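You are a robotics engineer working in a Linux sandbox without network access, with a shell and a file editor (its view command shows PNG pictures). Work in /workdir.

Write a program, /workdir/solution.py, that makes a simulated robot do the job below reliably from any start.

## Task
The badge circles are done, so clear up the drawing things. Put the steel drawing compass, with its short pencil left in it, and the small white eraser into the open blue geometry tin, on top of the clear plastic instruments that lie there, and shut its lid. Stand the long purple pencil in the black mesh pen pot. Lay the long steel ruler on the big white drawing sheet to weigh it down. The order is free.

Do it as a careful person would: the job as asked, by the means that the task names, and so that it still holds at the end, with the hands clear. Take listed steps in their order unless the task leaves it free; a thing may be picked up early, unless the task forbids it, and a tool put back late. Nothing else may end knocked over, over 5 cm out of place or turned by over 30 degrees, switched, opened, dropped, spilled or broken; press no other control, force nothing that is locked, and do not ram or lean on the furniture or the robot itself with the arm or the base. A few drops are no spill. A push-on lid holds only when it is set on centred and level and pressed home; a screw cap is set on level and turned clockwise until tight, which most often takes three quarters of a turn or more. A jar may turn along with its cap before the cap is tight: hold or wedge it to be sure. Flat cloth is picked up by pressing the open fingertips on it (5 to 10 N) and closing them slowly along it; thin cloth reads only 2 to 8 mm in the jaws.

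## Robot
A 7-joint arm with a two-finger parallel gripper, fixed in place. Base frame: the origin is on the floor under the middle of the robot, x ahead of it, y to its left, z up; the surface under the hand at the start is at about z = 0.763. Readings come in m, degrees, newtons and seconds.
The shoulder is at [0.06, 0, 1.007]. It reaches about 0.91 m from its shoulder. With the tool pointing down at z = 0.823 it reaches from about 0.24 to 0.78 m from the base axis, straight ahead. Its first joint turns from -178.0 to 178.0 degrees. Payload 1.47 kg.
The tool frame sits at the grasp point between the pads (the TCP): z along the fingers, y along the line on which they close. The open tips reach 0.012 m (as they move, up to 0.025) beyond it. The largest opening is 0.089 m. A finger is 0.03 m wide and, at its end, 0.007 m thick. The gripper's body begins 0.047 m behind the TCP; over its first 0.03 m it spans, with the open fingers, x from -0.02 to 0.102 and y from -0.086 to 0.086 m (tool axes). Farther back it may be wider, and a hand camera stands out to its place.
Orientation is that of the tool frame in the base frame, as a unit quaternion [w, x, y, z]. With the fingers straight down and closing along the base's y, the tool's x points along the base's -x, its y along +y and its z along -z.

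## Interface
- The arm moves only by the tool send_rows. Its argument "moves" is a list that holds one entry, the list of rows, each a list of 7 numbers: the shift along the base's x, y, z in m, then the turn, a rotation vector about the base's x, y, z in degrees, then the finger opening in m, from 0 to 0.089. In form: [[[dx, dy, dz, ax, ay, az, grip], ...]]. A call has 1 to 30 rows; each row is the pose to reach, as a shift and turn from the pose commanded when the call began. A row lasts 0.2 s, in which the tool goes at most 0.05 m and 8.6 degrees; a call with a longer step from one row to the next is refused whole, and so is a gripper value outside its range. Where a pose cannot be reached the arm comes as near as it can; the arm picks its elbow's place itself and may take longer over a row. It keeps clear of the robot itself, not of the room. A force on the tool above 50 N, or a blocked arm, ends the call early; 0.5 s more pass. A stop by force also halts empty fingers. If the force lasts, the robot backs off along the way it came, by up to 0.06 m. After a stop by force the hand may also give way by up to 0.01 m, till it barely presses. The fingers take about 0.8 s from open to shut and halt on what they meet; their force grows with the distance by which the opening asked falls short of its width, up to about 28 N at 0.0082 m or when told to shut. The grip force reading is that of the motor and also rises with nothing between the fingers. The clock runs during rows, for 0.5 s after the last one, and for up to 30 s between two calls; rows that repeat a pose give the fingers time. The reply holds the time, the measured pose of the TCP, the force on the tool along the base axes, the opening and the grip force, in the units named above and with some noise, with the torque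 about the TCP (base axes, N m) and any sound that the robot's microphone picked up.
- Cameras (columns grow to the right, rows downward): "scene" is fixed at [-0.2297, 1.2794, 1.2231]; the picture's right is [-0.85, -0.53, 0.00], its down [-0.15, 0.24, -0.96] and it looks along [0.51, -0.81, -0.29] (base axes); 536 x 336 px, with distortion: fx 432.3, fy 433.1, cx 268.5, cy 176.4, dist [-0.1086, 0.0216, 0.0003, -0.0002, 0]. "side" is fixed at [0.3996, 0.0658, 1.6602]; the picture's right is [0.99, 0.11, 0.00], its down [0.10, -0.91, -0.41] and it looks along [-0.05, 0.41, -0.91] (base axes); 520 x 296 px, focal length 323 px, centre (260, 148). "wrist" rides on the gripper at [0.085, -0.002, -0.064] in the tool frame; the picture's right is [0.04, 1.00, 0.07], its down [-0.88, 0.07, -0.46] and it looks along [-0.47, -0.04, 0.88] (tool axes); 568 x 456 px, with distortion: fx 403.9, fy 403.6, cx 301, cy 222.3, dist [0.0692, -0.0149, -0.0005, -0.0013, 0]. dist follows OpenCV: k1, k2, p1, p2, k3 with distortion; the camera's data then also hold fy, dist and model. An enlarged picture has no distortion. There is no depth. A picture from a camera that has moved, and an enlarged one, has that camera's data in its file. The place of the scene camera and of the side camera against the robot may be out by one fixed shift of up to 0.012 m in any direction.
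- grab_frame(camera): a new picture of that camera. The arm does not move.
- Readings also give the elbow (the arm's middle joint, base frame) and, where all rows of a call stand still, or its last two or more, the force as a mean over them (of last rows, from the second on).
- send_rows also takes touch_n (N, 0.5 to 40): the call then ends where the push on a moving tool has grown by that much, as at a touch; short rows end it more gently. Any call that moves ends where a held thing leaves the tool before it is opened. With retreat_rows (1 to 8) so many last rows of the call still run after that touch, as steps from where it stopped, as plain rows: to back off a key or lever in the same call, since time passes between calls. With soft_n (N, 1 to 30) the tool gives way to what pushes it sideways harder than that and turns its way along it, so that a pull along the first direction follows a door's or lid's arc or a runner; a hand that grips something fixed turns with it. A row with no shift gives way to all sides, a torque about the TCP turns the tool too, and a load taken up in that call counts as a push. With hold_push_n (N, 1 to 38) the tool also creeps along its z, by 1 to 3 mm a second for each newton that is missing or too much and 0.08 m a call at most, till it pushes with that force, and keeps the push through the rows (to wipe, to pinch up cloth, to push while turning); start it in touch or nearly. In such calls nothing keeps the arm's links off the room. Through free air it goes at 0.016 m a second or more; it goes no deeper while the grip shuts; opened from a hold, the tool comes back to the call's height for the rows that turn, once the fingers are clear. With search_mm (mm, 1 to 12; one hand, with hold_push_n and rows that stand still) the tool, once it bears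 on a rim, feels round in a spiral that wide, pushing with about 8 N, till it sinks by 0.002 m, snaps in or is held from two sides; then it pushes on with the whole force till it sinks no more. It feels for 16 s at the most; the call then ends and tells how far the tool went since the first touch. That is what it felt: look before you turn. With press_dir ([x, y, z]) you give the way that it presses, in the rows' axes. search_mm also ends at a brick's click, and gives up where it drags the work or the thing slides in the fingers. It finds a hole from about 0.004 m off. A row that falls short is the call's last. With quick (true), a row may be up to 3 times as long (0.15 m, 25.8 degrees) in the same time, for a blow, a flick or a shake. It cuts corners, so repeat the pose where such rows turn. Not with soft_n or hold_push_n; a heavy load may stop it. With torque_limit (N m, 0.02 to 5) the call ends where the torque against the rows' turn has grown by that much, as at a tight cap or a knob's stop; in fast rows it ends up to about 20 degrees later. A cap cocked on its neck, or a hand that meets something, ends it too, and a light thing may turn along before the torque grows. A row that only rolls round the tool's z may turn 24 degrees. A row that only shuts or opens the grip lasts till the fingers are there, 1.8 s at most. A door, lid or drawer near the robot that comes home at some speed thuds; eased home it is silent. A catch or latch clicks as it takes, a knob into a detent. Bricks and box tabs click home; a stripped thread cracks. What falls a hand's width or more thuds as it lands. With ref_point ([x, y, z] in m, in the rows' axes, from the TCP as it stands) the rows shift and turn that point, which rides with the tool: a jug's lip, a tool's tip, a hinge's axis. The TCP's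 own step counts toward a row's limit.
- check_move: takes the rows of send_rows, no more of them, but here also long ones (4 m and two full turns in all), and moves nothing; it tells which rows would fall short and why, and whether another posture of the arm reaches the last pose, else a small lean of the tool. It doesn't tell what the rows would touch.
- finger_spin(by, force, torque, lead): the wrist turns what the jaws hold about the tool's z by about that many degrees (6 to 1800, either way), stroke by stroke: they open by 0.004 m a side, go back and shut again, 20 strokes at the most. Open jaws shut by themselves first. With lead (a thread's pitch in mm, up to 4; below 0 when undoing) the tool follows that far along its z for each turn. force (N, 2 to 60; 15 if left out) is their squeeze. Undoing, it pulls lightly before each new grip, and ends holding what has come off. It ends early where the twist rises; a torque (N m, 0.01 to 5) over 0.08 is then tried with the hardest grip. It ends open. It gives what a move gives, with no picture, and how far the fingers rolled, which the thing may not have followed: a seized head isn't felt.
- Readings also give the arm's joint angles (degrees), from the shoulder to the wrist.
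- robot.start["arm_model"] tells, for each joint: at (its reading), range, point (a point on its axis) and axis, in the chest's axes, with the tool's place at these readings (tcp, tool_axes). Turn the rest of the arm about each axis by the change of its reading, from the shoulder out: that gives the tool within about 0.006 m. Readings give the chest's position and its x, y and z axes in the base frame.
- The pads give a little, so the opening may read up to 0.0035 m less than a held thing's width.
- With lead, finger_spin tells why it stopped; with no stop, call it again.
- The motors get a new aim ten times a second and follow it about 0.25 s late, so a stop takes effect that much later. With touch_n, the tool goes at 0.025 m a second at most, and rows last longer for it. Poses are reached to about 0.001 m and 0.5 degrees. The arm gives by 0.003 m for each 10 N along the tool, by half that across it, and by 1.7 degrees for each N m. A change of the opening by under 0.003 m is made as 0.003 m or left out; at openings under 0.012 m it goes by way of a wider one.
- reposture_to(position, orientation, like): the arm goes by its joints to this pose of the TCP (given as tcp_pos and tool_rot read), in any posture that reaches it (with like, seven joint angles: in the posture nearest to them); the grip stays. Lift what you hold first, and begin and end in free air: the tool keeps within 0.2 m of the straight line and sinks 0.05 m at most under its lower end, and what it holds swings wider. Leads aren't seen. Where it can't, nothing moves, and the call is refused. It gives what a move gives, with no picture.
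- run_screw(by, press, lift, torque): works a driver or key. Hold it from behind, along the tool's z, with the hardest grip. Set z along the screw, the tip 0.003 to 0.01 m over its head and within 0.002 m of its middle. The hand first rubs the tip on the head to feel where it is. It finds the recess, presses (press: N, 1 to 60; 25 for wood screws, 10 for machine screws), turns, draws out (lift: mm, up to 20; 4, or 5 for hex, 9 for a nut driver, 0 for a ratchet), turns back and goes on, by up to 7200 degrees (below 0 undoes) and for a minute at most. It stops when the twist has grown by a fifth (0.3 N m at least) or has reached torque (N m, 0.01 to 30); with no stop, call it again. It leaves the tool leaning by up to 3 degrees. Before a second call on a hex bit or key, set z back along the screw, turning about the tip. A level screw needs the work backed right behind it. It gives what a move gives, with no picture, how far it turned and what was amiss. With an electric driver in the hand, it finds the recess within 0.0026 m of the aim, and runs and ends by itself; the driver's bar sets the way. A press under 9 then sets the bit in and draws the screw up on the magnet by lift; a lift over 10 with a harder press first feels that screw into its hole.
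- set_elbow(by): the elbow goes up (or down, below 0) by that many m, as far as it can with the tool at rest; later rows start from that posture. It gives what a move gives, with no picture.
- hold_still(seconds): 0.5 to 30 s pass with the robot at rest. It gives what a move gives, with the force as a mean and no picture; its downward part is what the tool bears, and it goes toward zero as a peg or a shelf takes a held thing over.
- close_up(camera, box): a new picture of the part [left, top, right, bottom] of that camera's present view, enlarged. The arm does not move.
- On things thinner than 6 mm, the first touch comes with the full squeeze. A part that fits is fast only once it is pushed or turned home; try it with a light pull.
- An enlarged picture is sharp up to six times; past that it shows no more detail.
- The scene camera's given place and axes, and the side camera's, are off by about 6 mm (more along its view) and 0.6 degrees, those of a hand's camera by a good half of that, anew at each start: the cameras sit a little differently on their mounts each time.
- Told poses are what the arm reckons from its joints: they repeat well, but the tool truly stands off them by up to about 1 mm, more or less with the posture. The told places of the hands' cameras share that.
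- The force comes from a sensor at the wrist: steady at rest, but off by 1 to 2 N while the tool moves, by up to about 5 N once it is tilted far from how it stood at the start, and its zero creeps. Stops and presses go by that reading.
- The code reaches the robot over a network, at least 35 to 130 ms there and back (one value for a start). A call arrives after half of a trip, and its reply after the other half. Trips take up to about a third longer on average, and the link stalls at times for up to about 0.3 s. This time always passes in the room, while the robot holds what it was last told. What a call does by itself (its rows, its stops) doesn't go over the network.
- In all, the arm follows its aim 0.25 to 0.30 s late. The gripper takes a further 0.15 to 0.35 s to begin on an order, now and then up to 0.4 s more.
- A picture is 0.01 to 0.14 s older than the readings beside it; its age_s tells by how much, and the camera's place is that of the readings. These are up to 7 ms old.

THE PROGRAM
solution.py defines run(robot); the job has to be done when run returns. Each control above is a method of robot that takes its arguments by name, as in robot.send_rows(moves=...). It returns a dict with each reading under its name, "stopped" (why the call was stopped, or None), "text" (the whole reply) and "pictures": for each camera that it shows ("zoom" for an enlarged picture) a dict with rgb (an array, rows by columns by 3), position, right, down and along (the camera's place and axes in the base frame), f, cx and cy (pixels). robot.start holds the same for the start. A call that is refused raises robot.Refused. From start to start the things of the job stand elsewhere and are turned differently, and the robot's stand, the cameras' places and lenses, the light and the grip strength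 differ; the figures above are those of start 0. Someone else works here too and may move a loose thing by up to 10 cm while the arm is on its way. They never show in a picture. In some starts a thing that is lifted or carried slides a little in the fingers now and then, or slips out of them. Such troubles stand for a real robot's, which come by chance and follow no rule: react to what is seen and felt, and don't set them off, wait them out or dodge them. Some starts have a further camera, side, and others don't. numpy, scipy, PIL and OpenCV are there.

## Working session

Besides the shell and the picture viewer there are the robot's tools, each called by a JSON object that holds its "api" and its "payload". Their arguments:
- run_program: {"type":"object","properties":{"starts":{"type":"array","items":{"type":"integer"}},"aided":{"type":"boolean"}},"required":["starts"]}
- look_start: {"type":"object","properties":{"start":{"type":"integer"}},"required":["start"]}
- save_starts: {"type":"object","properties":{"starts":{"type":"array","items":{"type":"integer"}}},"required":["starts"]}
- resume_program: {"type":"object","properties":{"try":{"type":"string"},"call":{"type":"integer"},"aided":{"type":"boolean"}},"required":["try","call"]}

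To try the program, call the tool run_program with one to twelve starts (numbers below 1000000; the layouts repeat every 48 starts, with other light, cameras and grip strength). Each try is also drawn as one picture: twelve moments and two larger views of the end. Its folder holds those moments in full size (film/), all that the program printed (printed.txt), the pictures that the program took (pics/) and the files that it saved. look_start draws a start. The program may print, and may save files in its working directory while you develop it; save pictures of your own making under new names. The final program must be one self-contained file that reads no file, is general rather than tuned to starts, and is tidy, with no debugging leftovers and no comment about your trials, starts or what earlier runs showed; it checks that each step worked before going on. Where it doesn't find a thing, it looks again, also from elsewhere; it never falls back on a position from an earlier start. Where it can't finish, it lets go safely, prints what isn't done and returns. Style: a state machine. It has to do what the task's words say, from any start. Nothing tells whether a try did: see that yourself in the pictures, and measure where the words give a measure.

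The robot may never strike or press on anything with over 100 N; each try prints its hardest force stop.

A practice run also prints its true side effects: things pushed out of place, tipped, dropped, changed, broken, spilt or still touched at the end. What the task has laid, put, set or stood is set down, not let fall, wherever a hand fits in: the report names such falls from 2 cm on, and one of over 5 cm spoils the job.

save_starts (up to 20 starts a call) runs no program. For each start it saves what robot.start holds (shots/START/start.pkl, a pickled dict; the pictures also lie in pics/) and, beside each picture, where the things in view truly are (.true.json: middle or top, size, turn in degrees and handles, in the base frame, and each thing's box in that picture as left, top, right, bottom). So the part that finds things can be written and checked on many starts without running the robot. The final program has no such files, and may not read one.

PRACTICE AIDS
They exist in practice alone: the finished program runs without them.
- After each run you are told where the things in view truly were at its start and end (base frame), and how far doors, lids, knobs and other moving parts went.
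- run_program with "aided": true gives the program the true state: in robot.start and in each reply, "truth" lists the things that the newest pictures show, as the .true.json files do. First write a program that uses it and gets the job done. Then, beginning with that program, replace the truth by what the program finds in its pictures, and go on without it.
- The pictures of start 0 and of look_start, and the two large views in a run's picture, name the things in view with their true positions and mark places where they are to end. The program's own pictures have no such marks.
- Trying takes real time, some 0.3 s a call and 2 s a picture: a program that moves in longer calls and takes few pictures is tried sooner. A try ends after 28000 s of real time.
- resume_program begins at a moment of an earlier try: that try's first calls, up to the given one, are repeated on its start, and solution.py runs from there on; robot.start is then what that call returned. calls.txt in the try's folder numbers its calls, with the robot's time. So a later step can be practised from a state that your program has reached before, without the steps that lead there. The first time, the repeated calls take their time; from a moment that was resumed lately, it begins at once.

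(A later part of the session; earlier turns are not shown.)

```bash
cd /workdir && ls -R . | head -80 && cat src/a_base.py
```

```text
.:
__pycache__
exp
pics
runs
shots
solution.py
src
start0
tmp
tools

./__pycache__:
solution.cpython-313.pyc

./exp:
cam.py
e1.py
e2.py
e3.py
e4.py
e5.py
e6.py
h.py
lib0.py

./pics:

./runs:
003_start0
004_start0
005_start29
006_start29
007_start29
008_start29
009_start29
010_start10
011_start29
012_start1
012_start10
012_start3
012_start5
012_start7
012_start8

./runs/003_start0:
calls.txt
compass_low.png
compass_w.png
compass_z.png
eraser_w.png
eraser_z.png
film
film.png
grip_a.png
grip_b.png
pics
printed.txt
solution.py
survey.png
tin_s.png
tin_w.png
tin_z.png

./runs/003_start0/film:
00_0s.png
01_5s.png
02_5s.png
03_5s.png
04_11s.png
05_11s.png
06_16s.png
07_16s.png
08_19s.png
09_19s.png
10_19s.png
11_19s.png

./runs/003_start0/pics:
"""Clears up the drawing things on the desk.

The compass and the eraser go into the geometry tin and its lid is shut, the
long pencil is stood in the pen pot, and the steel ruler is laid on the sheet.
Things are found with the wrist camera, heights by touch.
Lengths are in metres and angles in degrees, in the base frame.
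"""
from collections import Counter, namedtuple

import cv2
import numpy as np
from scipy.ndimage import map_coordinates
from scipy.optimize import least_squares, minimize
from scipy.spatial.transform import Rotation

UP = np.array([0.0, 0.0, 1.0])
SHOULDER = np.array([0.06, 0.0, 0.0])   # foot of the arm's first axis
ROUGH_DESK_Z = 0.763                    # only until the desk has been measured
TIP = 0.025                             # farthest reach of the tips past the TCP
FINGER_HALF_WIDTH = 0.015
WIDE_OPEN = 0.089

TIN_LENGTH, TIN_WIDTH, TIN_HEIGHT = 0.190, 0.088, 0.022
POT_RADIUS, POT_HEIGHT = 0.040, 0.098
RULER_LENGTH, RULER_WIDTH = 0.318, 0.026
SHEET_LENGTH, SHEET_WIDTH = 0.297, 0.210
PENCIL_LENGTH = 0.165


# ------------------------------------------------------------------ geometry

def unit(v):
    return np.asarray(v, float) / np.linalg.norm(v)


def flat(v):
    return np.array([v[0], v[1], 0.0])


def at_height(p, z):
    return np.array([p[0], p[1], z])


def cos(angle):
    return np.cos(np.radians(angle))


def sin(angle):
    return np.sin(np.radians(angle))


def heading(angle):
    return np.array([cos(angle), sin(angle), 0.0])


def bearing(v):
    return float(np.degrees(np.arctan2(v[1], v[0])))


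def azimuth(p):
    return bearing(p - SHOULDER)


def distance(a, b):
    """Distance in the plane of the desk."""
    return float(np.hypot(a[0] - b[0], a[1] - b[1]))


def wrap(angle):
    return (angle + 180.0) % 360.0 - 180.0


def turn(axis, angle):
    return cv2.Rodrigues(unit(axis) * np.radians(angle))[0]


def tool(yaw, pitch=0.0):
    """Fingers down and the camera towards yaw; pitch swings the tips that way."""
    x = heading(yaw)
    return np.column_stack([x, np.cross(x, UP), -UP]) @ turn([0, 1, 0], pitch)


def tip_reach(opening):
    """How far the fingertips reach past the TCP; their links swing on an arc."""
    return np.sqrt(0.055 ** 2 - (opening / 2 - 0.009) ** 2) - 0.030


def box_corners(xs, ys, zs):
    return np.array([[x, y, z] for x in xs for y in ys for z in zs], float)


class Place:
    """Where a thing stands on the desk, and how well its outline fitted."""

    def __init__(self, at, yaw, score=0.0, seen=1.0):
        self.at, self.yaw, self.score, self.seen = np.asarray(at, float), yaw, score, seen
        self.along, self.across = heading(yaw), heading(yaw + 90)
        self.axes = np.array([self.along, self.across, UP])

    def world(self, points):
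        return self.at + np.asarray(points, float) @ self.axes

    def local(self, points):
        return (np.asarray(points, float) - self.at) @ self.axes.T

    def reversed(self):
        return Place(self.at, self.yaw + 180, self.score, self.seen)
```

```bash
cd /workdir && cat src/b_vision.py
```

```text
# -------------------------------------------------------------------- vision

def ramp(value, low, high):
    return np.clip((value - low) / (high - low), 0.0, 1.0).astype(np.float32)


def blur(image, sigma):
    return cv2.GaussianBlur(image, (0, 0), sigma)


def disc(size):
    size = int(size) | 1
    return cv2.getStructuringElement(cv2.MORPH_ELLIPSE, (size, size))


class Optics:
    """What has been measured of the wrist camera and of the desk under it."""

    def __init__(self):
        self.shift = np.zeros(3)    # error of the camera's place, in its own axes
        self.twist = np.zeros(3)    # error of its axes, as a rotation vector
        self.white = np.ones(3, np.float32)
        self.desk_z = ROUGH_DESK_Z


class View:
    """A picture of the wrist camera, with its geometry and its colour cues."""

    def __init__(self, picture, optics, tcp, axes, opening):
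        self.rgb, self.optics = picture["rgb"], optics
        self.tcp, self.tool_axes = tcp, axes
        self.told_place = np.array(picture["position"], float)
        self.told_axes = np.array([picture[k] for k in ("right", "down", "along")], float)
        self.focal = np.array([picture["f"], picture.get("fy", picture["f"])])
        self.centre = np.array([picture["cx"], picture["cy"]])
        self.dist = np.array(picture.get("dist", np.zeros(5)), float)
        self.valid = np.ones(self.rgb.shape[:2], np.float32)
        self.valid[:4] = 0
        self._cues = None
        gap, tip = opening / 2, tip_reach(opening)
        for side in (np.array([1, -1, 1]), np.array([1, 1, 1])):
            self.hide(side * box_corners((-0.018, 0.018), (gap - 0.004, gap + 0.016),
                                         (tip - 0.04, tip + 0.004)))
            self.hide(side * box_corners((-0.02, 0.02), (gap - 0.004, gap + 0.045),
                                         (tip - 0.06, tip - 0.028)))

    def hide(self, tool_points):
        """Leaves out what lies behind a body that rides with the tool."""
        self.valid[self.silhouette(self.tcp + tool_points @ self.tool_axes.T)] = 0

    def pose(self):
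        axes = cv2.Rodrigues(self.optics.twist)[0] @ self.told_axes
        return self.told_place + self.optics.shift @ self.told_axes, axes

    def project(self, points):
        place, axes = self.pose()
        local = (points - place) @ axes.T
        xy = np.clip(local[..., :2] / np.maximum(local[..., 2:], 1e-3), -1.1, 1.1)
        x, y = xy[..., 0], xy[..., 1]
        k1, k2, p1, p2, k3 = self.dist
        r2 = x * x + y * y
        gain = 1 + r2 * (k1 + r2 * (k2 + r2 * k3))
        bent = np.stack([x * gain + 2 * p1 * x * y + p2 * (r2 + 2 * x * x),
                         y * gain + 2 * p2 * x * y + p1 * (r2 + 2 * y * y)], axis=-1)
        return bent * self.focal + self.centre

    def on_desk(self, pixels):
        """The points of the desk's plane that these pixels show."""
        place, axes = self.pose()
        bent = ((pixels - self.centre) / self.focal).reshape(-1, 1, 2)
        xy = cv2.undistortPoints(bent, np.eye(3), self.dist).reshape(-1, 2)
        rays = np.column_stack([xy, np.ones(len(xy))]) @ axes
        return place + rays * (self.optics.desk_z - place[2]) / rays[:, 2:]

    def silhouette(self, points):
        mask = np.zeros(self.valid.shape, np.uint8)
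        hull = cv2.convexHull(np.round(self.project(points) * 8).astype(np.int32))
        return cv2.fillConvexPoly(mask, hull, 1, shift=3) > 0

    def sample(self, image, points):
        return map_coordinates(image, self.project(points).T[::-1], order=1)

    def plan(self, image, grid):
        """The image redrawn on a grid of points."""
        return cv2.remap(image, self.project(grid).astype(np.float32), None, cv2.INTER_LINEAR)

    def cue(self, name):
        """A map that is +1 where the cue holds, -1 where not and 0 where unseen."""
        if self._cues is None:
            self._cues = {key: blur(2 * value - 1, 0.8) * self.valid
                          for key, value in self._colour_cues().items()}
        return self._cues[name]

    def _colour_cues(self):
        pixels_per_m = self.focal[0] / max(self.told_place[2] - self.optics.desk_z, 0.15)
        rgb = blur(self.rgb.astype(np.float32), 0.7)
        burnt = ramp(rgb.min(axis=2, keepdims=True), 225, 250)
        red, green, blue = np.moveaxis(rgb / (self.optics.white * (1 - burnt) + burnt), 2, 0)
        light = (red + green + blue) / 3 + 6
        redness = (red - (green + blue) / 2) / light

        # Glare pales the wood, so redness counts against that of the wood nearby.
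        span = np.ones((int(0.045 * pixels_per_m) | 1,) * 2, np.uint8)
        usual = np.clip(cv2.morphologyEx(blur(redness, 2), cv2.MORPH_CLOSE, span), 0.22, 0.6)
        not_wood = ramp(redness / usual, 0.8, 0.3)
        wood = (1 - not_wood) * self.valid + 1e-4
        wood_red = blur(red * wood, 25) / blur(wood, 25)

        # On broad grey ground, such as paper or tin, a thing shows by its shade.
        broad = cv2.morphologyEx(cv2.medianBlur(not_wood, 5), cv2.MORPH_OPEN, span)
        ground = cv2.medianBlur(np.clip(light, 1, 255).astype(np.uint8),
                                int(0.08 * pixels_per_m) | 1)
        odd = ramp(np.abs(np.log(light / ground)), 0.05, 0.16)
        purple = ramp(np.minimum(blue - green - 0.12 * light, 3 * (red - green)) / light,
                      0.04, 0.2)
        return {"not_wood": not_wood,
                "thing": not_wood * np.maximum.reduce([ramp(broad, 0.7, 0.4), odd, purple]),
                "red": ramp(redness, 0.1, 0.7),
                "bright": ramp(green / wood_red, 0.6, 0.9),
                "blue": ramp(np.minimum(blue - red, 2.5 * (green - red)) / light, 0.2, 0.45),
                "purple": purple}


def desk_grid(middle, half, step):
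    offsets = np.arange(-half, half + step / 2, step)
    x, y = np.meshgrid(offsets, offsets)
    return middle + np.stack([x, y, np.zeros_like(x)], axis=-1)


def match_grain(first, second, slack):
    """Pairs of pixels at which two views show the same spot of the desk."""
    step, half = 0.001, 20
    reach = half + int(slack / step)
    middle = at_height((first.told_place + second.told_place) / 2, first.optics.desk_z)
    grid = desk_grid(middle, 0.32, step)
    plans, usable = [], np.ones(grid.shape[:2], bool)
    for view in (first, second):
        grey = view.plan(np.log(view.rgb.astype(np.float32).mean(axis=2) + 10), grid)
        plans.append(np.clip(blur(grey, 1.2) - blur(grey, 5), -0.08, 0.08))
        usable &= view.plan(view.valid, grid) > 0.99
    usable = cv2.erode(usable.astype(np.uint8), np.ones((2 * reach + 3,) * 2, np.uint8),
                       borderValue=0)
    here, there = [], []
    for row, col in np.argwhere(usable[::half, ::half]) * half:
        patch = plans[0][row - half:row + half + 1, col - half:col + half + 1]
        window = plans[1][row - reach:row + reach + 1, col - reach:col + reach + 1]
        likeness = cv2.matchTemplate(window, patch, cv2.TM_CCOEFF_NORMED)
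        peak = np.maximum(likeness - 0.85 * likeness.max(), 0)
        if likeness.max() > 0.5 and np.count_nonzero(peak) < 20:
            dy, dx = (np.indices(peak.shape) * peak).sum(axis=(1, 2)) / peak.sum() - reach + half
            here.append(grid[row, col])
            there.append(grid[row, col] + [dx * step, dy * step, 0])
    return (first.project(np.reshape(here, (-1, 3))),
            second.project(np.reshape(there, (-1, 3))))


def calibrate(optics, views, height_doubt):
    """Corrects the camera's mount and the desk's height so that the views agree."""
    rough_z = optics.desk_z
    doubt = np.array([0.004] * 3 + [0.007] * 3 + [height_doubt])

    def misfit(x):
        error = x * doubt
        optics.shift, optics.twist, optics.desk_z = error[:3], error[3:6], rough_z + error[6]
        gaps = [(a.on_desk(pa) - b.on_desk(pb))[:, :2].ravel() / 0.0005 for a, b, pa, pb in pairs]
        return np.concatenate(gaps + [x / 3] * 9)

    x = np.concatenate([optics.shift, optics.twist, [0.0]]) / doubt
    for slack in (0.02, 0.006):
        pairs = [(a, b, *match_grain(a, b, slack))
                 for i, a in enumerate(views) for b in views[i + 1:]]
        pairs = [pair for pair in pairs if len(pair[2])]
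        for loss in ("soft_l1", "cauchy"):
            x = least_squares(misfit, x, loss=loss).x
        agreeing = np.count_nonzero(np.abs(misfit(x)[:-63]) < 2) // 2
    return agreeing


Layer = namedtuple("Layer", "cue points weights")
Shape = namedtuple("Shape", "layers period")    # period: the turn after which it looks the same


def slab(length, width):
    """Signed distance from a rectangle."""
    return lambda x, y: np.maximum(np.abs(x) - length / 2, np.abs(y) - width / 2)


def rods(*parts):
    """Signed distance from round-ended rods, each (x0, y0, x1, y1, radius) in mm."""
    def gap(x, y):
        gaps = []
        for x0, y0, x1, y1, radius in np.array(parts) / 1000:
            dx, dy = x1 - x0, y1 - y0
            t = np.clip(((x - x0) * dx + (y - y0) * dy) / (dx * dx + dy * dy + 1e-12), 0, 1)
            gaps.append(np.hypot(x - x0 - t * dx, y - y0 - t * dy) - radius)
        return np.min(gaps, axis=0)
    return gap


def outline(cue, gap, height, band=0.004, inside=1.0, outside=-1.0, where=None):
    """Points on both sides of an outline, weighted by what the cue should be there."""
    grid = desk_grid(UP * height, 0.18, 0.0007).reshape(-1, 3)
    if where:
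        grid = grid[where(grid[:, 0], grid[:, 1])]
    gaps = gap(grid[:, 0], grid[:, 1])
    points, weights = [], []
    for weight, chosen in ((inside, (gaps < 0) & (gaps > -band)),
                           (outside, (gaps > 0.0007) & (gaps < band + 0.0007))):
        if weight:
            some = np.random.default_rng(0).permutation(grid[chosen])[:900]
            points.append(some)
            weights.append(np.full(len(some), weight / len(some)))
    return Layer(cue, np.concatenate(points), np.concatenate(weights))


def compass_shape(side):
    """The compass from its pivot, points towards +x and its short pencil on that side of y."""
    gap = rods((-21, 0, -8, 0, 2.5), (-1, 0, 1, 0, 8), (0, 0, 80, -16.5, 1.9),
               (0, 0, 70, 14.3, 2.1), (22, 24.3, 76, 20.4, 3.8), (69, 29, 75, 29, 3))
    return Shape([outline("thing", lambda x, y: gap(x, side * y), 0.006)], 360)


def pot_rim(x, y):
    return np.abs(np.hypot(x, y) - POT_RADIUS + 0.0015) - 0.0018


def pot_floor(x, y):
    return np.hypot(x, y) - POT_RADIUS + 0.001


COMPASS = {side: compass_shape(side) for side in (-1, 1)}
ERASER = Shape([outline("thing", slab(0.040, 0.020), 0.009, band=0.006),
                outline("bright", slab(0.040, 0.020), 0.009, 0.006, 0.5, -0.5)], 180)
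PENCIL = Shape([outline("purple", slab(PENCIL_LENGTH - 0.016, 0.0075), 0.004)], 180)
RULER = Shape([outline("thing", slab(RULER_LENGTH, RULER_WIDTH), 0.001),
               outline("thing", slab(RULER_LENGTH, RULER_WIDTH), 0.001, 0.006, 0.15, -0.15,
                       lambda x, y: np.abs(y) < 0.006)], 180)
SHEET = Shape([outline("not_wood", slab(SHEET_LENGTH, SHEET_WIDTH), 0.0, 0.008),
               outline("bright", slab(SHEET_LENGTH, SHEET_WIDTH), 0.0, 0.1, 0.5, 0)], 180)
POT = Shape([outline("not_wood", pot_rim, POT_HEIGHT, 0.003,
                     where=lambda x, y: np.hypot(x, y) > POT_RADIUS - 0.003),
             outline("not_wood", pot_floor, 0.006, 0.006, 0.7, -0.7),
             outline("not_wood", pot_floor, 0.006, 0.04, 0.4, 0),
             outline("bright", pot_floor, 0.006, 0.04, -0.4, 0)], 0)
# The tin's hinge runs along its +y side.
TIN = Shape([outline("not_wood", slab(TIN_LENGTH, TIN_WIDTH), TIN_HEIGHT,
                     where=lambda x, y: y < 0.03),
             outline("blue", slab(TIN_LENGTH, TIN_WIDTH), TIN_HEIGHT, 0.03, -0.3, 0,
                     lambda x, y: y < 0.02),
             outline("blue", lambda x, y: slab(TIN_LENGTH, 0.006)(x, y - 0.049), 0.05,
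                     inside=0.3, outside=0)], 360)
SHUT_TIN = Shape([outline("blue", slab(TIN_LENGTH + 0.003, TIN_WIDTH + 0.003),
                          TIN_HEIGHT + 0.002)], 180)


def total_weight(shape):
    return sum(np.abs(layer.weights).sum() for layer in shape.layers)


def fit(view, shape, guess):
    """The best place for the shape close to a guess."""
    def moved(x):
        return Place(guess.at + flat(x) * 0.003, guess.yaw + 2 * x[2])

    def misfit(x):
        place = moved(x)
        return -sum(view.sample(view.cue(layer.cue), place.world(layer.points)) @ layer.weights
                    for layer in shape.layers)

    best = minimize(misfit, np.zeros(3), method="Nelder-Mead",
                    options={"initial_simplex": np.vstack([np.zeros(3), np.eye(3)]),
                             "xatol": 0.03, "fatol": 1e-3})
    place = moved(best.x)
    place.score = -best.fun / total_weight(shape)
    place.seen = sum(view.sample(view.valid, place.world(layer.points)) @ np.abs(layer.weights)
                     for layer in shape.layers) / total_weight(shape)
    return place


def search(view, shape, middle, radius):
    """The best place for the shape within a radius of a point, at any turn."""
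    size = max(np.hypot(*layer.points[:, :2].T).max() for layer in shape.layers)
    step = 0.002 if size < 0.1 else 0.003
    half = int(size / step) + 2
    grid = desk_grid(at_height(middle, view.optics.desk_z), radius + size, step)
    plans = [view.plan(view.cue(layer.cue), grid + UP * layer.points[0, 2])
             for layer in shape.layers]
    allowed = np.linalg.norm(grid[..., :2] - middle[:2], axis=-1) <= radius
    guesses = []
    for yaw in np.arange(0, max(shape.period, 1), min(10, np.degrees(2.2 * step / size))):
        score = np.zeros(allowed.shape, np.float32)
        for layer, plan in zip(shape.layers, plans):
            cells = np.round(Place(np.zeros(3), yaw).world(layer.points) / step).astype(int) + half
            kernel = np.zeros((2 * half + 1,) * 2, np.float32)
            np.add.at(kernel, (cells[:, 1], cells[:, 0]), layer.weights)
            score += cv2.filter2D(plan, -1, kernel, borderType=cv2.BORDER_CONSTANT)
        _, top, _, (col, row) = cv2.minMaxLoc(score, allowed.astype(np.uint8))
        guesses.append(Place(grid[row, col], yaw, top))
    guesses.sort(key=lambda place: -place.score)
    return max((fit(view, shape, guess) for guess in guesses[:3]), key=lambda place: place.score)


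def lid_point(tin, angle, out, proud=0.0, along=0.0):
    """A point of the lid at an opening angle: out from the hinge and proud of its outside."""
    return tin.world([along, TIN_WIDTH / 2 + 0.001 - out * cos(angle) + proud * sin(angle),
                      TIN_HEIGHT + out * sin(angle) + proud * cos(angle)])


def lid_angle(view, tin):
    """The opening angle at which the lid best covers what is blue."""
    def cover(angle):
        corners = box_corners((0, TIN_WIDTH + 0.003), (-0.007, 0.002),
                              (-TIN_LENGTH / 2, TIN_LENGTH / 2))
        return blue[view.silhouette(np.array([lid_point(tin, angle, *c) for c in corners]))].sum()

    blue = cv2.morphologyEx(view.cue("blue"), cv2.MORPH_CLOSE, disc(9))
    return max(range(0, 121), key=cover)


def paper_colour(view, sheet):
    """The colour cast of the camera, as the white sheet shows it."""
    points = sheet.world(desk_grid(np.zeros(3), 0.09, 0.01).reshape(-1, 3))
    points = points[view.sample(view.valid, points) > 0.99]
    colour = np.median([view.sample(view.rgb[..., k], points) for k in range(3)], axis=1)
    return (colour / colour.mean()).astype(np.float32)
```

```bash
cd /workdir && cat exp/lib0.py exp/h.py exp/e2.py
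```

```text
import pickle
import numpy as np, cv2
from scipy.spatial.transform import Rotation as Rot
np.set_printoptions(precision=4, suppress=True, linewidth=160)
UP=np.array([0,0,1.0])
def unit(v): v=np.asarray(v,float); return v/np.linalg.norm(v)
def hd(deg): a=np.radians(deg); return np.array([np.cos(a),np.sin(a),0])
def turn(axis,deg): return Rot.from_rotvec(unit(axis)*np.radians(deg)).as_matrix()
def tool(yaw,pitch=0,roll=0):
    x=hd(yaw); z=-UP; R=np.column_stack([x,np.cross(z,x),z])
    return R@turn([0,1,0],pitch)@turn([1,0,0],roll)
def tip(w): return np.sqrt(0.055**2-(w/2-0.009)**2)-0.030
class Arm:
    def __init__(s,robot):
        s.r=robot; s.take(robot.start); s.grip=min(0.089,s.w); s.n=0; s.truth={}; s.note(robot.start)
    def note(s,o):
        for t in o.get('truth',[]) or []:
            s.truth[t['name']+('_top' if 'top' in t else '')]=t
    def take(s,o):
        s.o=o; s.p=np.array(o['tcp_pos']); q=o['tool_rot']; s.R=Rot.from_quat([*q[1:],q[0]]).as_matrix(); s.w=o['grip_width']; s.f=np.array(o['force']); s.q=np.array(o['joint angles'])
        return o
    def rows(s,p,R,g,step=0.04,ang=8):
        d=np.asarray(p)-s.p; rv=Rot.from_matrix(R@s.R.T).as_rotvec(degrees=True)
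        n=int(max(1,np.ceil(np.linalg.norm(d)/step),np.ceil(np.linalg.norm(rv)/ang)))
        return [[*map(float,d*k/n),*map(float,rv*k/n),float(g)] for k in range(1,n+1)]
    def go(s,p=None,R=None,g=None,step=0.04,ang=8,say=None,**kw):
        p=s.p if p is None else p; R=s.R if R is None else R
        if g is not None: s.grip=g
        for _ in range(5):
            rows=s.rows(p,R,s.grip,step,ang)
            o=s.take(s.r.send_rows(moves=[rows[:30]],**kw)); s.note(o)
            if o['stopped'] or len(rows)<=30: break
        if say or o['stopped']: print(say,'t',o['t'],'p',s.p,'err',s.p-p,'f',s.f,'w',s.w,'q',s.q,'stop',(o['stopped'] or '')[:90])
        return o
    def yaw(s): return np.degrees(np.arctan2(s.R[1,0],s.R[0,0]))
    def pic(s,cam='wrist',name=None):
        o=s.r.grab_frame(camera=cam); s.note(o); P=o['pictures'][cam]
        if name: cv2.imwrite(name+'.png',P['rgb'][...,::-1])
        return P
    def zoom(s,cam,pt,half,name,P=None):
        P=P or s.pic(cam); d=np.asarray(pt)-P['position']; z=d@P['along']
        u=P['cx']+P['f']*d@P['right']/z; v=P['cy']+P['f']*d@P['down']/z; h=half*P['f']/z
        H,W=P['rgb'].shape[:2]
        try:
            o=s.r.close_up(camera=cam,box=[int(max(0,u-h)),int(max(0,v-h*.8)),int(min(W,u+h)),int(min(H,v+h*.8))])
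        except s.r.Refused as e:
            print('refused',e); return
        s.note(o); Z=o['pictures']['zoom']; cv2.imwrite(name+'.png',Z['rgb'][...,::-1]); return Z
def look(A,c,h=0.3,yaw=45,name=None):
    R=tool(yaw,28); A.go(np.array([c[0],c[1],0.763+h])-R@np.array([0.085,0,-0.064]),R,g=0.089); return A.pic('wrist',name)
def T(A,k): t=A.truth[k]; return np.array(t.get('centre',t.get('top')))
def show(A,*ks):
    for k in ks:
        t=A.truth[k]; print('  >',k,t.get('centre',t.get('top')),t.get('yaw'),t.get('tilt'),t.get('now'))
def pick(A,p,R,zt,w):
    A.go([p[0],p[1],A.p[2]],R,g=w); A.go([p[0],p[1],zt+tip(w)+0.006],R)
    A.go(A.p-UP*0.012,R,step=0.001,touch_n=3,say='touch')
    print('table',A.p[2]-tip(w))
    A.go(A.p+UP*0.004,R,say='up'); A.go(None,R,g=0,say='shut'); print(A.o['finger_force'])
    A.go(A.p+UP*0.04,R,step=0.01,say='lift')
def look(A,c,h=0.3,yaw=45,name=None):
    R=tool(yaw,28); A.go(np.array([c[0],c[1],0.763+h])-R@np.array([0.085,0,-0.064]),R,g=0.089); return A.pic('wrist',name)
def T(A,k): t=A.truth[k]; return np.array(t.get('centre',t.get('top')))
def show(A,*ks):
    for k in ks:
        t=A.truth[k]; print('  >',k,t.get('centre',t.get('top')),t.get('yaw'),t.get('tilt'),t.get('now'))
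def pick(A,p,R,zt,w):
    A.go([p[0],p[1],A.p[2]],R,g=w); A.go([p[0],p[1],zt+tip(w)+0.006],R)
    A.go(A.p-UP*0.012,R,step=0.001,touch_n=3,say='touch')
    print('table',A.p[2]-tip(w))
    A.go(A.p+UP*0.004,R,say='up'); A.go(None,R,g=0,say='shut'); print(A.o['finger_force'])
    A.go(A.p+UP*0.04,R,step=0.01,say='lift')
def run(robot):
    A=Arm(robot); zt=A.truth['drawing sheet']['top_z']
    look(A,T(A,'drawing compass'),0.25)
    head=T(A,'compass head'); ax=A.truth['drawing compass']['yaw']+74
    tin=T(A,'geometry tin inside_top'); ty=A.truth['geometry tin inside_top']['yaw']; lid=A.truth['geometry tin lid']['now']
    L=hd(ty); F=hd(ty-90)
    pick(A,head-hd(ax)*0.002,tool(ax),zt,0.04)
    A.pic('wrist','held'); A.zoom('scene',A.p,0.1,'held_s')
    R=turn(L,max(0,108-lid))@tool(ty-180)
    tipp=tin+L*0.052; tipp[2]=zt+0.04
    A.go(tipp+F*0.07-R[:,2]*0.025,R,step=0.025); A.go(tipp-R[:,2]*0.025,R,step=0.015,say='over')
    A.pic('wrist','over'); A.zoom('scene',A.p,0.1,'over_s'); show(A,'drawing compass','compass head','geometry tin lid')
    A.go(A.p-UP*0.04,R,step=0.0015,touch_n=2.5,say='set'); A.zoom('scene',A.p,0.1,'set_s')
    A.go(None,R,g=0.028,say='open'); A.go(A.p-R[:,2]*0.12,R,step=0.02)
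    look(A,tin+F*0.03,name='in1'); show(A,'drawing compass','compass head','geometry tin lid','geometry tin')
    e=T(A,'eraser'); ey=(A.truth['eraser']['yaw']-30+90)%180-90+30
    pick(A,e,tool(ey),zt,0.04)
    R=turn(L,max(0,100-lid))@tool(ty-90)
    tipp=tin-L*0.06; tipp[2]=zt+0.04
    A.go(tipp+F*0.07-R[:,2]*0.025,R,step=0.025); A.go(tipp-R[:,2]*0.025,R,step=0.015,say='over')
    A.go(A.p-UP*0.042,R,step=0.0015,touch_n=2.5,say='set'); A.zoom('scene',A.p,0.1,'set2_s')
    A.go(None,R,g=0.028,say='open'); A.go(A.p-R[:,2]*0.12,R,step=0.02)
    look(A,tin+F*0.03,name='in2'); show(A,'drawing compass','eraser','geometry tin lid','geometry tin')
    piv=np.array(A.truth['geometry tin lid']['pivot']); R=tool(ty-90)
    def at(a,r,off=0):
        d=F*np.cos(np.radians(a))+UP*np.sin(np.radians(a)); nrm=-F*np.sin(np.radians(a))+UP*np.cos(np.radians(a))
        return piv+d*r+nrm*off-F*0.015+UP*0.025
    A.go(at(lid,0.08,0.015)+UP*0.05,R,g=0.02); A.go(at(lid,0.08,0.015),R,say='behind')
    for a in (80,65,50,35,20,10):
        A.go(at(a,0.075,0.002),R,step=0.005,say=f'lid{a}'); A.pic('side'); show(A,'geometry tin lid','geometry tin inside_top')
    A.go(at(0,0.075,-0.008),R,step=0.001,touch_n=25,say='press'); print(A.o['text'][-200:])
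    A.go(A.p+UP*0.05,R); look(A,tin,name='shut'); show(A,'geometry tin lid','geometry tin')
```

```bash
cd /workdir && cat exp/e3.py exp/e6.py tools/vt.py tools/data.py tools/kin.py
```

```text
def run(robot):
    A=Arm(robot); zt=A.truth['drawing sheet']['top_z']
    d=A.truth['left table drawer']; n=-unit(d['axis']); e=np.cross(UP,n); edge=np.array(d['handles'][0])@n-0.005
    c=T(A,'steel ruler'); u=hd(A.truth['steel ruler']['yaw']); sg=-1
    if u@e*sg<0: u=-u
    print('edge',edge,'ruler',c@n-edge,c@e)
    look(A,c+n*0.1,0.45,name='r0')
    x=np.cross(UP,u); x=x if x@n>0 else -x
    R=tool(np.degrees(np.arctan2(x[1],x[0]))); w=0.0
    p=c-u*0.10; p[2]=zt+tip(w)+0.006
    A.go(p+UP*0.1,R,g=w); A.go(p,R); A.go(p-UP*0.012,R,step=0.001,touch_n=3,say='touch'); print('top',A.p[2]-tip(w),zt)
    al=np.radians(60); u2=-np.sin(al)*n+sg*np.cos(al)*e; c2=n*(edge+0.035)+e*0.26+UP*zt
    rot=np.degrees(np.arctan2(np.cross(u,u2)[2],u@u2)); p2=c2-u2*0.10
    def send(rows):
        o=A.take(robot.send_rows(moves=[[[float(v) for v in r] for r in rows]])); print(A.p,A.yaw(),A.f,A.R.T@o['wrist_torque'],(o['stopped'] or '')[:50])
    send([[0,0,-0.005,0,0,0,w]]*2)
    B=c+u*0.155; r=A.p-B; r[2]=0
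    send([[*(turn(UP,rot*k/25)@r-r),0,0,rot*k/25,w] for k in range(1,26)])
    d=p2-A.p; d[2]=0
    send([[*(d*k/15),0,0,0,w] for k in range(1,16)])
    A.go(A.p+UP*0.05,A.R); look(A,c2+n*0.05,0.4,name='r1'); show(A,'steel ruler'); print('want',c2,np.degrees(np.arctan2(u2[1],u2[0])))
    c=T(A,'steel ruler'); u=hd(A.truth['steel ruler']['yaw']); u=u if u@n<0 else -u
    if abs(u@n)<0.55: return
    m=np.cross(UP,u); m=m if m@n<0 else -m
    def pose(pitch):
        z=-m*np.cos(np.radians(pitch))-UP*np.sin(np.radians(pitch)); return np.column_stack([-u,np.cross(z,-u),z])
    R=pose(32); far=c+u*0.085-m*0.013; far[2]=zt+0.002
    g=far-R[:,2]*0.027
    print(robot.check_move(moves=[A.rows(g+m*0.05+UP*0.1,R,0.05,1,360)])['text'])
    A.go(g+n*0.08+UP*0.08,tool(np.degrees(np.arctan2(-u[1],-u[0]))),g=0.045); A.go(g+m*0.04+UP*0.04,R,say='pre'); A.go(g+m*0.04,R,say='down',step=0.02); A.go(g,R,step=0.005,touch_n=4,say='in')
    A.pic('wrist','r2'); A.zoom('scene',A.p,0.12,'r2s')
    for w in (0.03,0.02,0.012): A.go(None,R,g=w,say='w')
    A.go(None,R,g=0,say='shut'); A.pic('wrist','r3'); A.zoom('scene',A.p,0.12,'r3s'); show(A,'steel ruler')
    A.go(A.p+UP*0.03,R,step=0.005,say='lift'); A.pic('side');show(A,'steel ruler'); print(A.o['wrist_torque'])
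    A.go(A.p+UP*0.05+n*0.05,pose(65),say='turned'); A.pic('wrist','r4'); A.zoom('scene',A.p,0.25,'r4s'); show(A,'steel ruler')
    cs=np.array(A.truth['drawing sheet']['own_corners']); sc=cs.mean(0); Ls=unit(cs[1]-cs[0])
    opts=[turn(UP,a)@Ls for a in (31,-31,149,-149)]; v=max(opts,key=lambda v:v@u)
    rot=np.degrees(np.arctan2(np.cross(u,v)[2],u@v)); R=turn(UP,rot)@pose(65); m2=turn(UP,rot)@m
    g=sc+v*0.085-m2*0.013-R[:,2]*0.027
    A.go(g+UP*0.04,R,step=0.02,say='oversheet'); A.go(g+UP*0.012,R); A.go(g-UP*0.005,R,step=0.001,touch_n=2.5,say='set')
    A.zoom('scene',A.p,0.12,'r5s'); show(A,'steel ruler')
    up=R[:,1]*np.sign(R[2,1]); A.go(A.p+UP*0.003,R); A.go(A.p+up*0.008,R,g=0.016,step=0.002,say='open1'); A.zoom('scene',A.p,0.12,'r6s'); show(A,'steel ruler')
    A.go(A.p+UP*0.008+m2*0.01,R,g=0.06,step=0.002,say='open2'); A.zoom('scene',A.p,0.12,'r7s'); show(A,'steel ruler')
    A.go(A.p+UP*0.1,R); look(A,sc-n*0.1,0.4,name='r8'); show(A,'steel ruler','drawing sheet')
SH=np.array([0.06,0,0])
def run(robot):
    A=Arm(robot); zt=A.truth['drawing sheet']['top_z']; D=[]
    def snap(tag):
        P=A.pic(); D.append(dict(tag=tag,P=P,p=A.p,R=A.R,w=A.w,truth=dict(A.truth),zt=zt)); pickle.dump(D,open('data.pkl','wb'))
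    def az(c): return np.degrees(np.arctan2(c[1],c[0]-0.06))
    def view(c,h,tag,dyaw=0,g=0.089):
        r=np.hypot(c[0]-0.06,c[1]); rc=np.clip(r-0.03,0.40,0.76); a=az(c)
        pitch=28+np.degrees(np.arctan2(r-0.03-rc,h)); R=tool(a+dyaw,pitch)
        A.go(SH+hd(a)*rc+UP*(zt+h)-R@np.array([0.085,0,-0.064]),R,g=g); snap(tag)
    R=tool(20,28); A.take(robot.reposture_to(position=list(SH+hd(20)*0.5+UP*1.22),orientation=list(Rot.from_matrix(R).as_quat(scalar_first=True)),like=[20,0,0,100,0,60,0])); print(A.q,A.o['t'])
    for a in (20,48,76): view(SH+hd(a)*0.57,0.55,'survey')
    c=SH+hd(48)*0.55
    view(c,0.25,'cal',50); view(c,0.25,'cal',-50)
    tin=T(A,'geometry tin inside_top'); F=hd(A.truth['geometry tin inside_top']['yaw']-90)
    view(tin+F*0.05,0.36,'tin'); view(T(A,'eraser'),0.28,'eraser'); view(T(A,'drawing compass'),0.28,'compass')
    view(T(A,'steel ruler'),0.42,'ruler'); view(T(A,'pen pot_top'),0.36,'pot'); view(T(A,'long pencil'),0.3,'pencil')
    c=T(A,'long pencil'); d=hd(A.truth['long pencil']['yaw']); d=d if d@hd(az(c))>0 else -d
    yaw=np.degrees(np.arctan2(d[1],d[0])); R=tool(yaw,20); w=0.03
    g=c-d*0.055; g[2]=zt; off=R[:,2]*0.025-R[:,0]*0.015; g=g-d*0.004-off
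    A.go(g+UP*0.13,R,g=w); A.go(g+UP*0.04,R); snap('pencil_hover'); A.go(g+UP*0.006,R); A.go(g-UP*0.006,R,step=0.001,touch_n=3); print('touch',A.p[2]-g[2])
    A.go(A.p+UP*0.001,R); A.go(None,R,g=0,say='shut'); A.go(A.p+UP*0.04,R,step=0.01); snap('pencil_held')
    A.go(A.p+UP*0.17,R)
    def rel(): t=A.truth['long pencil']; print('  pencil in tool',A.R.T@(t['centre']-A.p),t['tilt'],A.w)
    pot=T(A,'pen pot_top'); view(pot,0.36,'pot_held',g=0); rel(); pot=T(A,'pen pot_top')
    dt=R.T@d; low=R.T@(c+d*0.0825-g)
    for dy in (-110,110,-90,90,-130,130,-70,70):
        R2=tool(az(pot)+dy,-55); d2=R2@dt; side=unit([d2[0],d2[1],0])
        top=pot+UP*0.115-R2@low; bot=pot+side*0.012-R2@low
        t=robot.check_move(moves=[[A.rows(p,R2,0,9,360)[0] for p in (top,bot)]])['text']
        if 'every' in t: break
        print(dy,t[:90])
    A.go(top,R2,ang=5,say='top'); snap('pencil_top'); rel()
    A.go(bot+UP*0.012,R2,step=0.005,touch_n=2.5); A.go(bot-UP*0.01,R2,step=0.001,touch_n=2,say='bottom'); snap('pencil_in'); rel(); A.zoom('scene',A.p,0.18,'in_s')
    A.go(None,R2,g=0.04); A.go(A.p-R2[:,2]*0.06+UP*0.06,R2); A.go(A.p+UP*0.03,tool(az(pot),28)); view(pot,0.42,'pot_done'); show(A,'long pencil','pen pot_top')
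import sys,time; sys.path.insert(0,'/workdir/tools')
from data import *
exec(open('/workdir/src/a_base.py').read()); exec(open('/workdir/src/b_vision.py').read())
np.set_printoptions(precision=2,suppress=True,linewidth=170)
def mk(d,O): return View(d['P'],O,d['p'],d['R'],d['w'])
def tr(d,k):
    T=d['truth']
    if k=='compass':
        t=T['drawing compass']; y=t['yaw']+74; c=np.array(T['compass head']['centre']) if 'compass head' in T else np.array(t['centre'])-0.04*heading(t['yaw']+53.5); return c,y
    if k=='sheet':
        c=np.array(T['drawing sheet']['own_corners']); return c.mean(0),bearing(c[1]-c[0])
    t=T[{'tin':'geometry tin inside_top','eraser':'eraser','pencil':'long pencil','ruler':'steel ruler','pot':'pen pot_top'}[k]]
    return np.array(t.get('centre',t.get('top'))),t['yaw']
SH=dict(compass=COMPASS[-1],sheet=SHEET,tin=TIN,eraser=ERASER,pencil=PENCIL,ruler=RULER,pot=POT)
def err(p,d,k):
    c,y=tr(d,k); per=SH[k].period or 1e-9
    return f"{k[:4]} {distance(p.at,c)*1000:.1f}mm {(p.yaw-y+per/2)%per-per/2:.0f}d s{p.score:.2f}/{p.seen:.2f}"
if __name__=='__main__':
  for s,D in load().items():
    if len(sys.argv)>1 and str(s) not in sys.argv[1:]: continue
    t0=time.time(); O=Optics(); V=[mk(d,O) for d in D[:5]]
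    n=calibrate(O,V[:3],0.01); a=(n,round((O.desk_z-D[0]['zt'])*1000,1)); O.desk_z=ROUGH_DESK_Z
    n=calibrate(O,V,0.01); b=(n,round((O.desk_z-D[0]['zt'])*1000,1))
    O.desk_z=D[0]['zt']; n=calibrate(O,V,0.0001); print(s,a,b,n,O.shift*1000,np.degrees(O.twist),round(time.time()-t0,1))
    p,v=max(((search(v,SHEET,v.told_place,0.4),v) for v in V[:3]),key=lambda a:a[0].score); O.white=paper_colour(v,p)
    V=[mk(d,O) for d in D]; out=[]
    for k,sh in SH.items():
        ps=[search(v,sh,v.told_place,0.45) for v in V[:3]]; p=max(ps,key=lambda p:p.score); c,_=tr(D[10],k)
        out.append(err(p,D[10],k)+' f%.2f'%max([q.score for q in ps if distance(q.at,c)>0.03]+[0]))
    print('   survey',' | '.join(out),round(time.time()-t0,1)); out=[]
    for d,v in zip(D,V):
        k=d['tag'].split('_')[0]
        if k in SH and d['tag'] not in('pencil_held','pencil_top','pencil_in'):
            p=search(v,SH[k],tr(d,k)[0],0.13); out.append(err(p,d,k))
            if k=='tin': out.append(f"lid {lid_angle(v,p)}/{d['truth']['geometry tin lid']['now']}")
    print('   close ',' | '.join(out),round(time.time()-t0,1))
import pickle,glob,sys
sys.path.insert(0,'/workdir/tools')
from montage import montage
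def load(pat='/workdir/runs/01[2-4]_*/data.pkl'):
    return {int(f.split('start')[1].split('/')[0]):pickle.load(open(f,'rb')) for f in sorted(glob.glob(pat))}
import pickle, numpy as np, sys
exec(open('/workdir/exp/lib0.py').read())
M=pickle.load(open('/workdir/shots/0/start.pkl','rb'))['arm_model']
Q0=np.radians(M['at']); PT=np.array(M['point'])+[0,0,1.007]; AX=np.array(M['axis']); TCP=np.array(M['tcp'])+[0,0,1.007]; R0=np.array(M['tool_axes']).T; LIM=np.radians(M['range'])
def fk(q):
    R=np.eye(3); t=np.zeros(3); P=[];A=[]
    for i in range(7):
        P.append(R@PT[i]+t); A.append(R@AX[i]); S=cv2.Rodrigues(AX[i]*(q[i]-Q0[i]))[0]
        t=t+R@(PT[i]-S@PT[i]); R=R@S
    return R@TCP+t,R@R0,np.array(P),np.array(A)
def ik(p,R,q,it=60):
    q=q.copy()
    for _ in range(it):
        a,B,P,A=fk(q); e=np.r_[p-a,0.25*cv2.Rodrigues(R@B.T)[0].ravel()]
        J=np.r_[np.cross(A,a-P).T,0.25*A.T]
        if np.linalg.norm(e)<2e-4: break
        dq=J.T@np.linalg.solve(J@J.T+1e-4*np.eye(6),e); q=np.clip(q+dq*min(1,0.3/abs(dq).max()),LIM[:,0],LIM[:,1])
    return q,np.linalg.norm(e)
def follow(q,poses):
    out=[]
    for p,R in poses:
        a,B,_,_=fk(q); rv=Rot.from_matrix(R@B.T).as_rotvec(); n=int(max(1,np.linalg.norm(p-a)/0.03,np.linalg.norm(rv)/0.12)); worst=0; sp=0
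        for k in range(1,n+1):
            q2,e=ik(a+(p-a)*k/n,Rot.from_rotvec(rv*k/n).as_matrix()@B,q); worst=max(worst,e); sp=max(sp,abs(q2-q).max()); q=q2
        out.append((np.degrees(q).round(),round(worst,4),round(np.degrees(sp))))
    return out
if __name__=='__main__':
    n=hd(45); e=hd(135); q=np.radians([48,-12,0,93,0,71,0.])
    for pitch in (30,):
      for sg in (-1,1):
        for al in (25,45,70):
          for e0 in (-0.2,-0.1,0,0.1,0.2):
            a=np.radians(al); m=-np.cos(a)*n-sg*np.sin(a)*e; p=n*0.29+e*e0+UP*0.763
            z=-m*np.cos(np.radians(pitch))-UP*np.sin(np.radians(pitch)); u=-np.sin(a)*n+sg*np.cos(a)*e
            x=-u; R=np.column_stack([x,np.cross(z,x),z])
            r=follow(q,[(p+UP*0.15+n*0.05,tool(np.degrees(np.arctan2(x[1],x[0])))),(p+m*0.05+UP*0.1,R),(p+m*0.05,R)])
            print(pitch,sg,al,e0,r[-1],r[1][1:])
```

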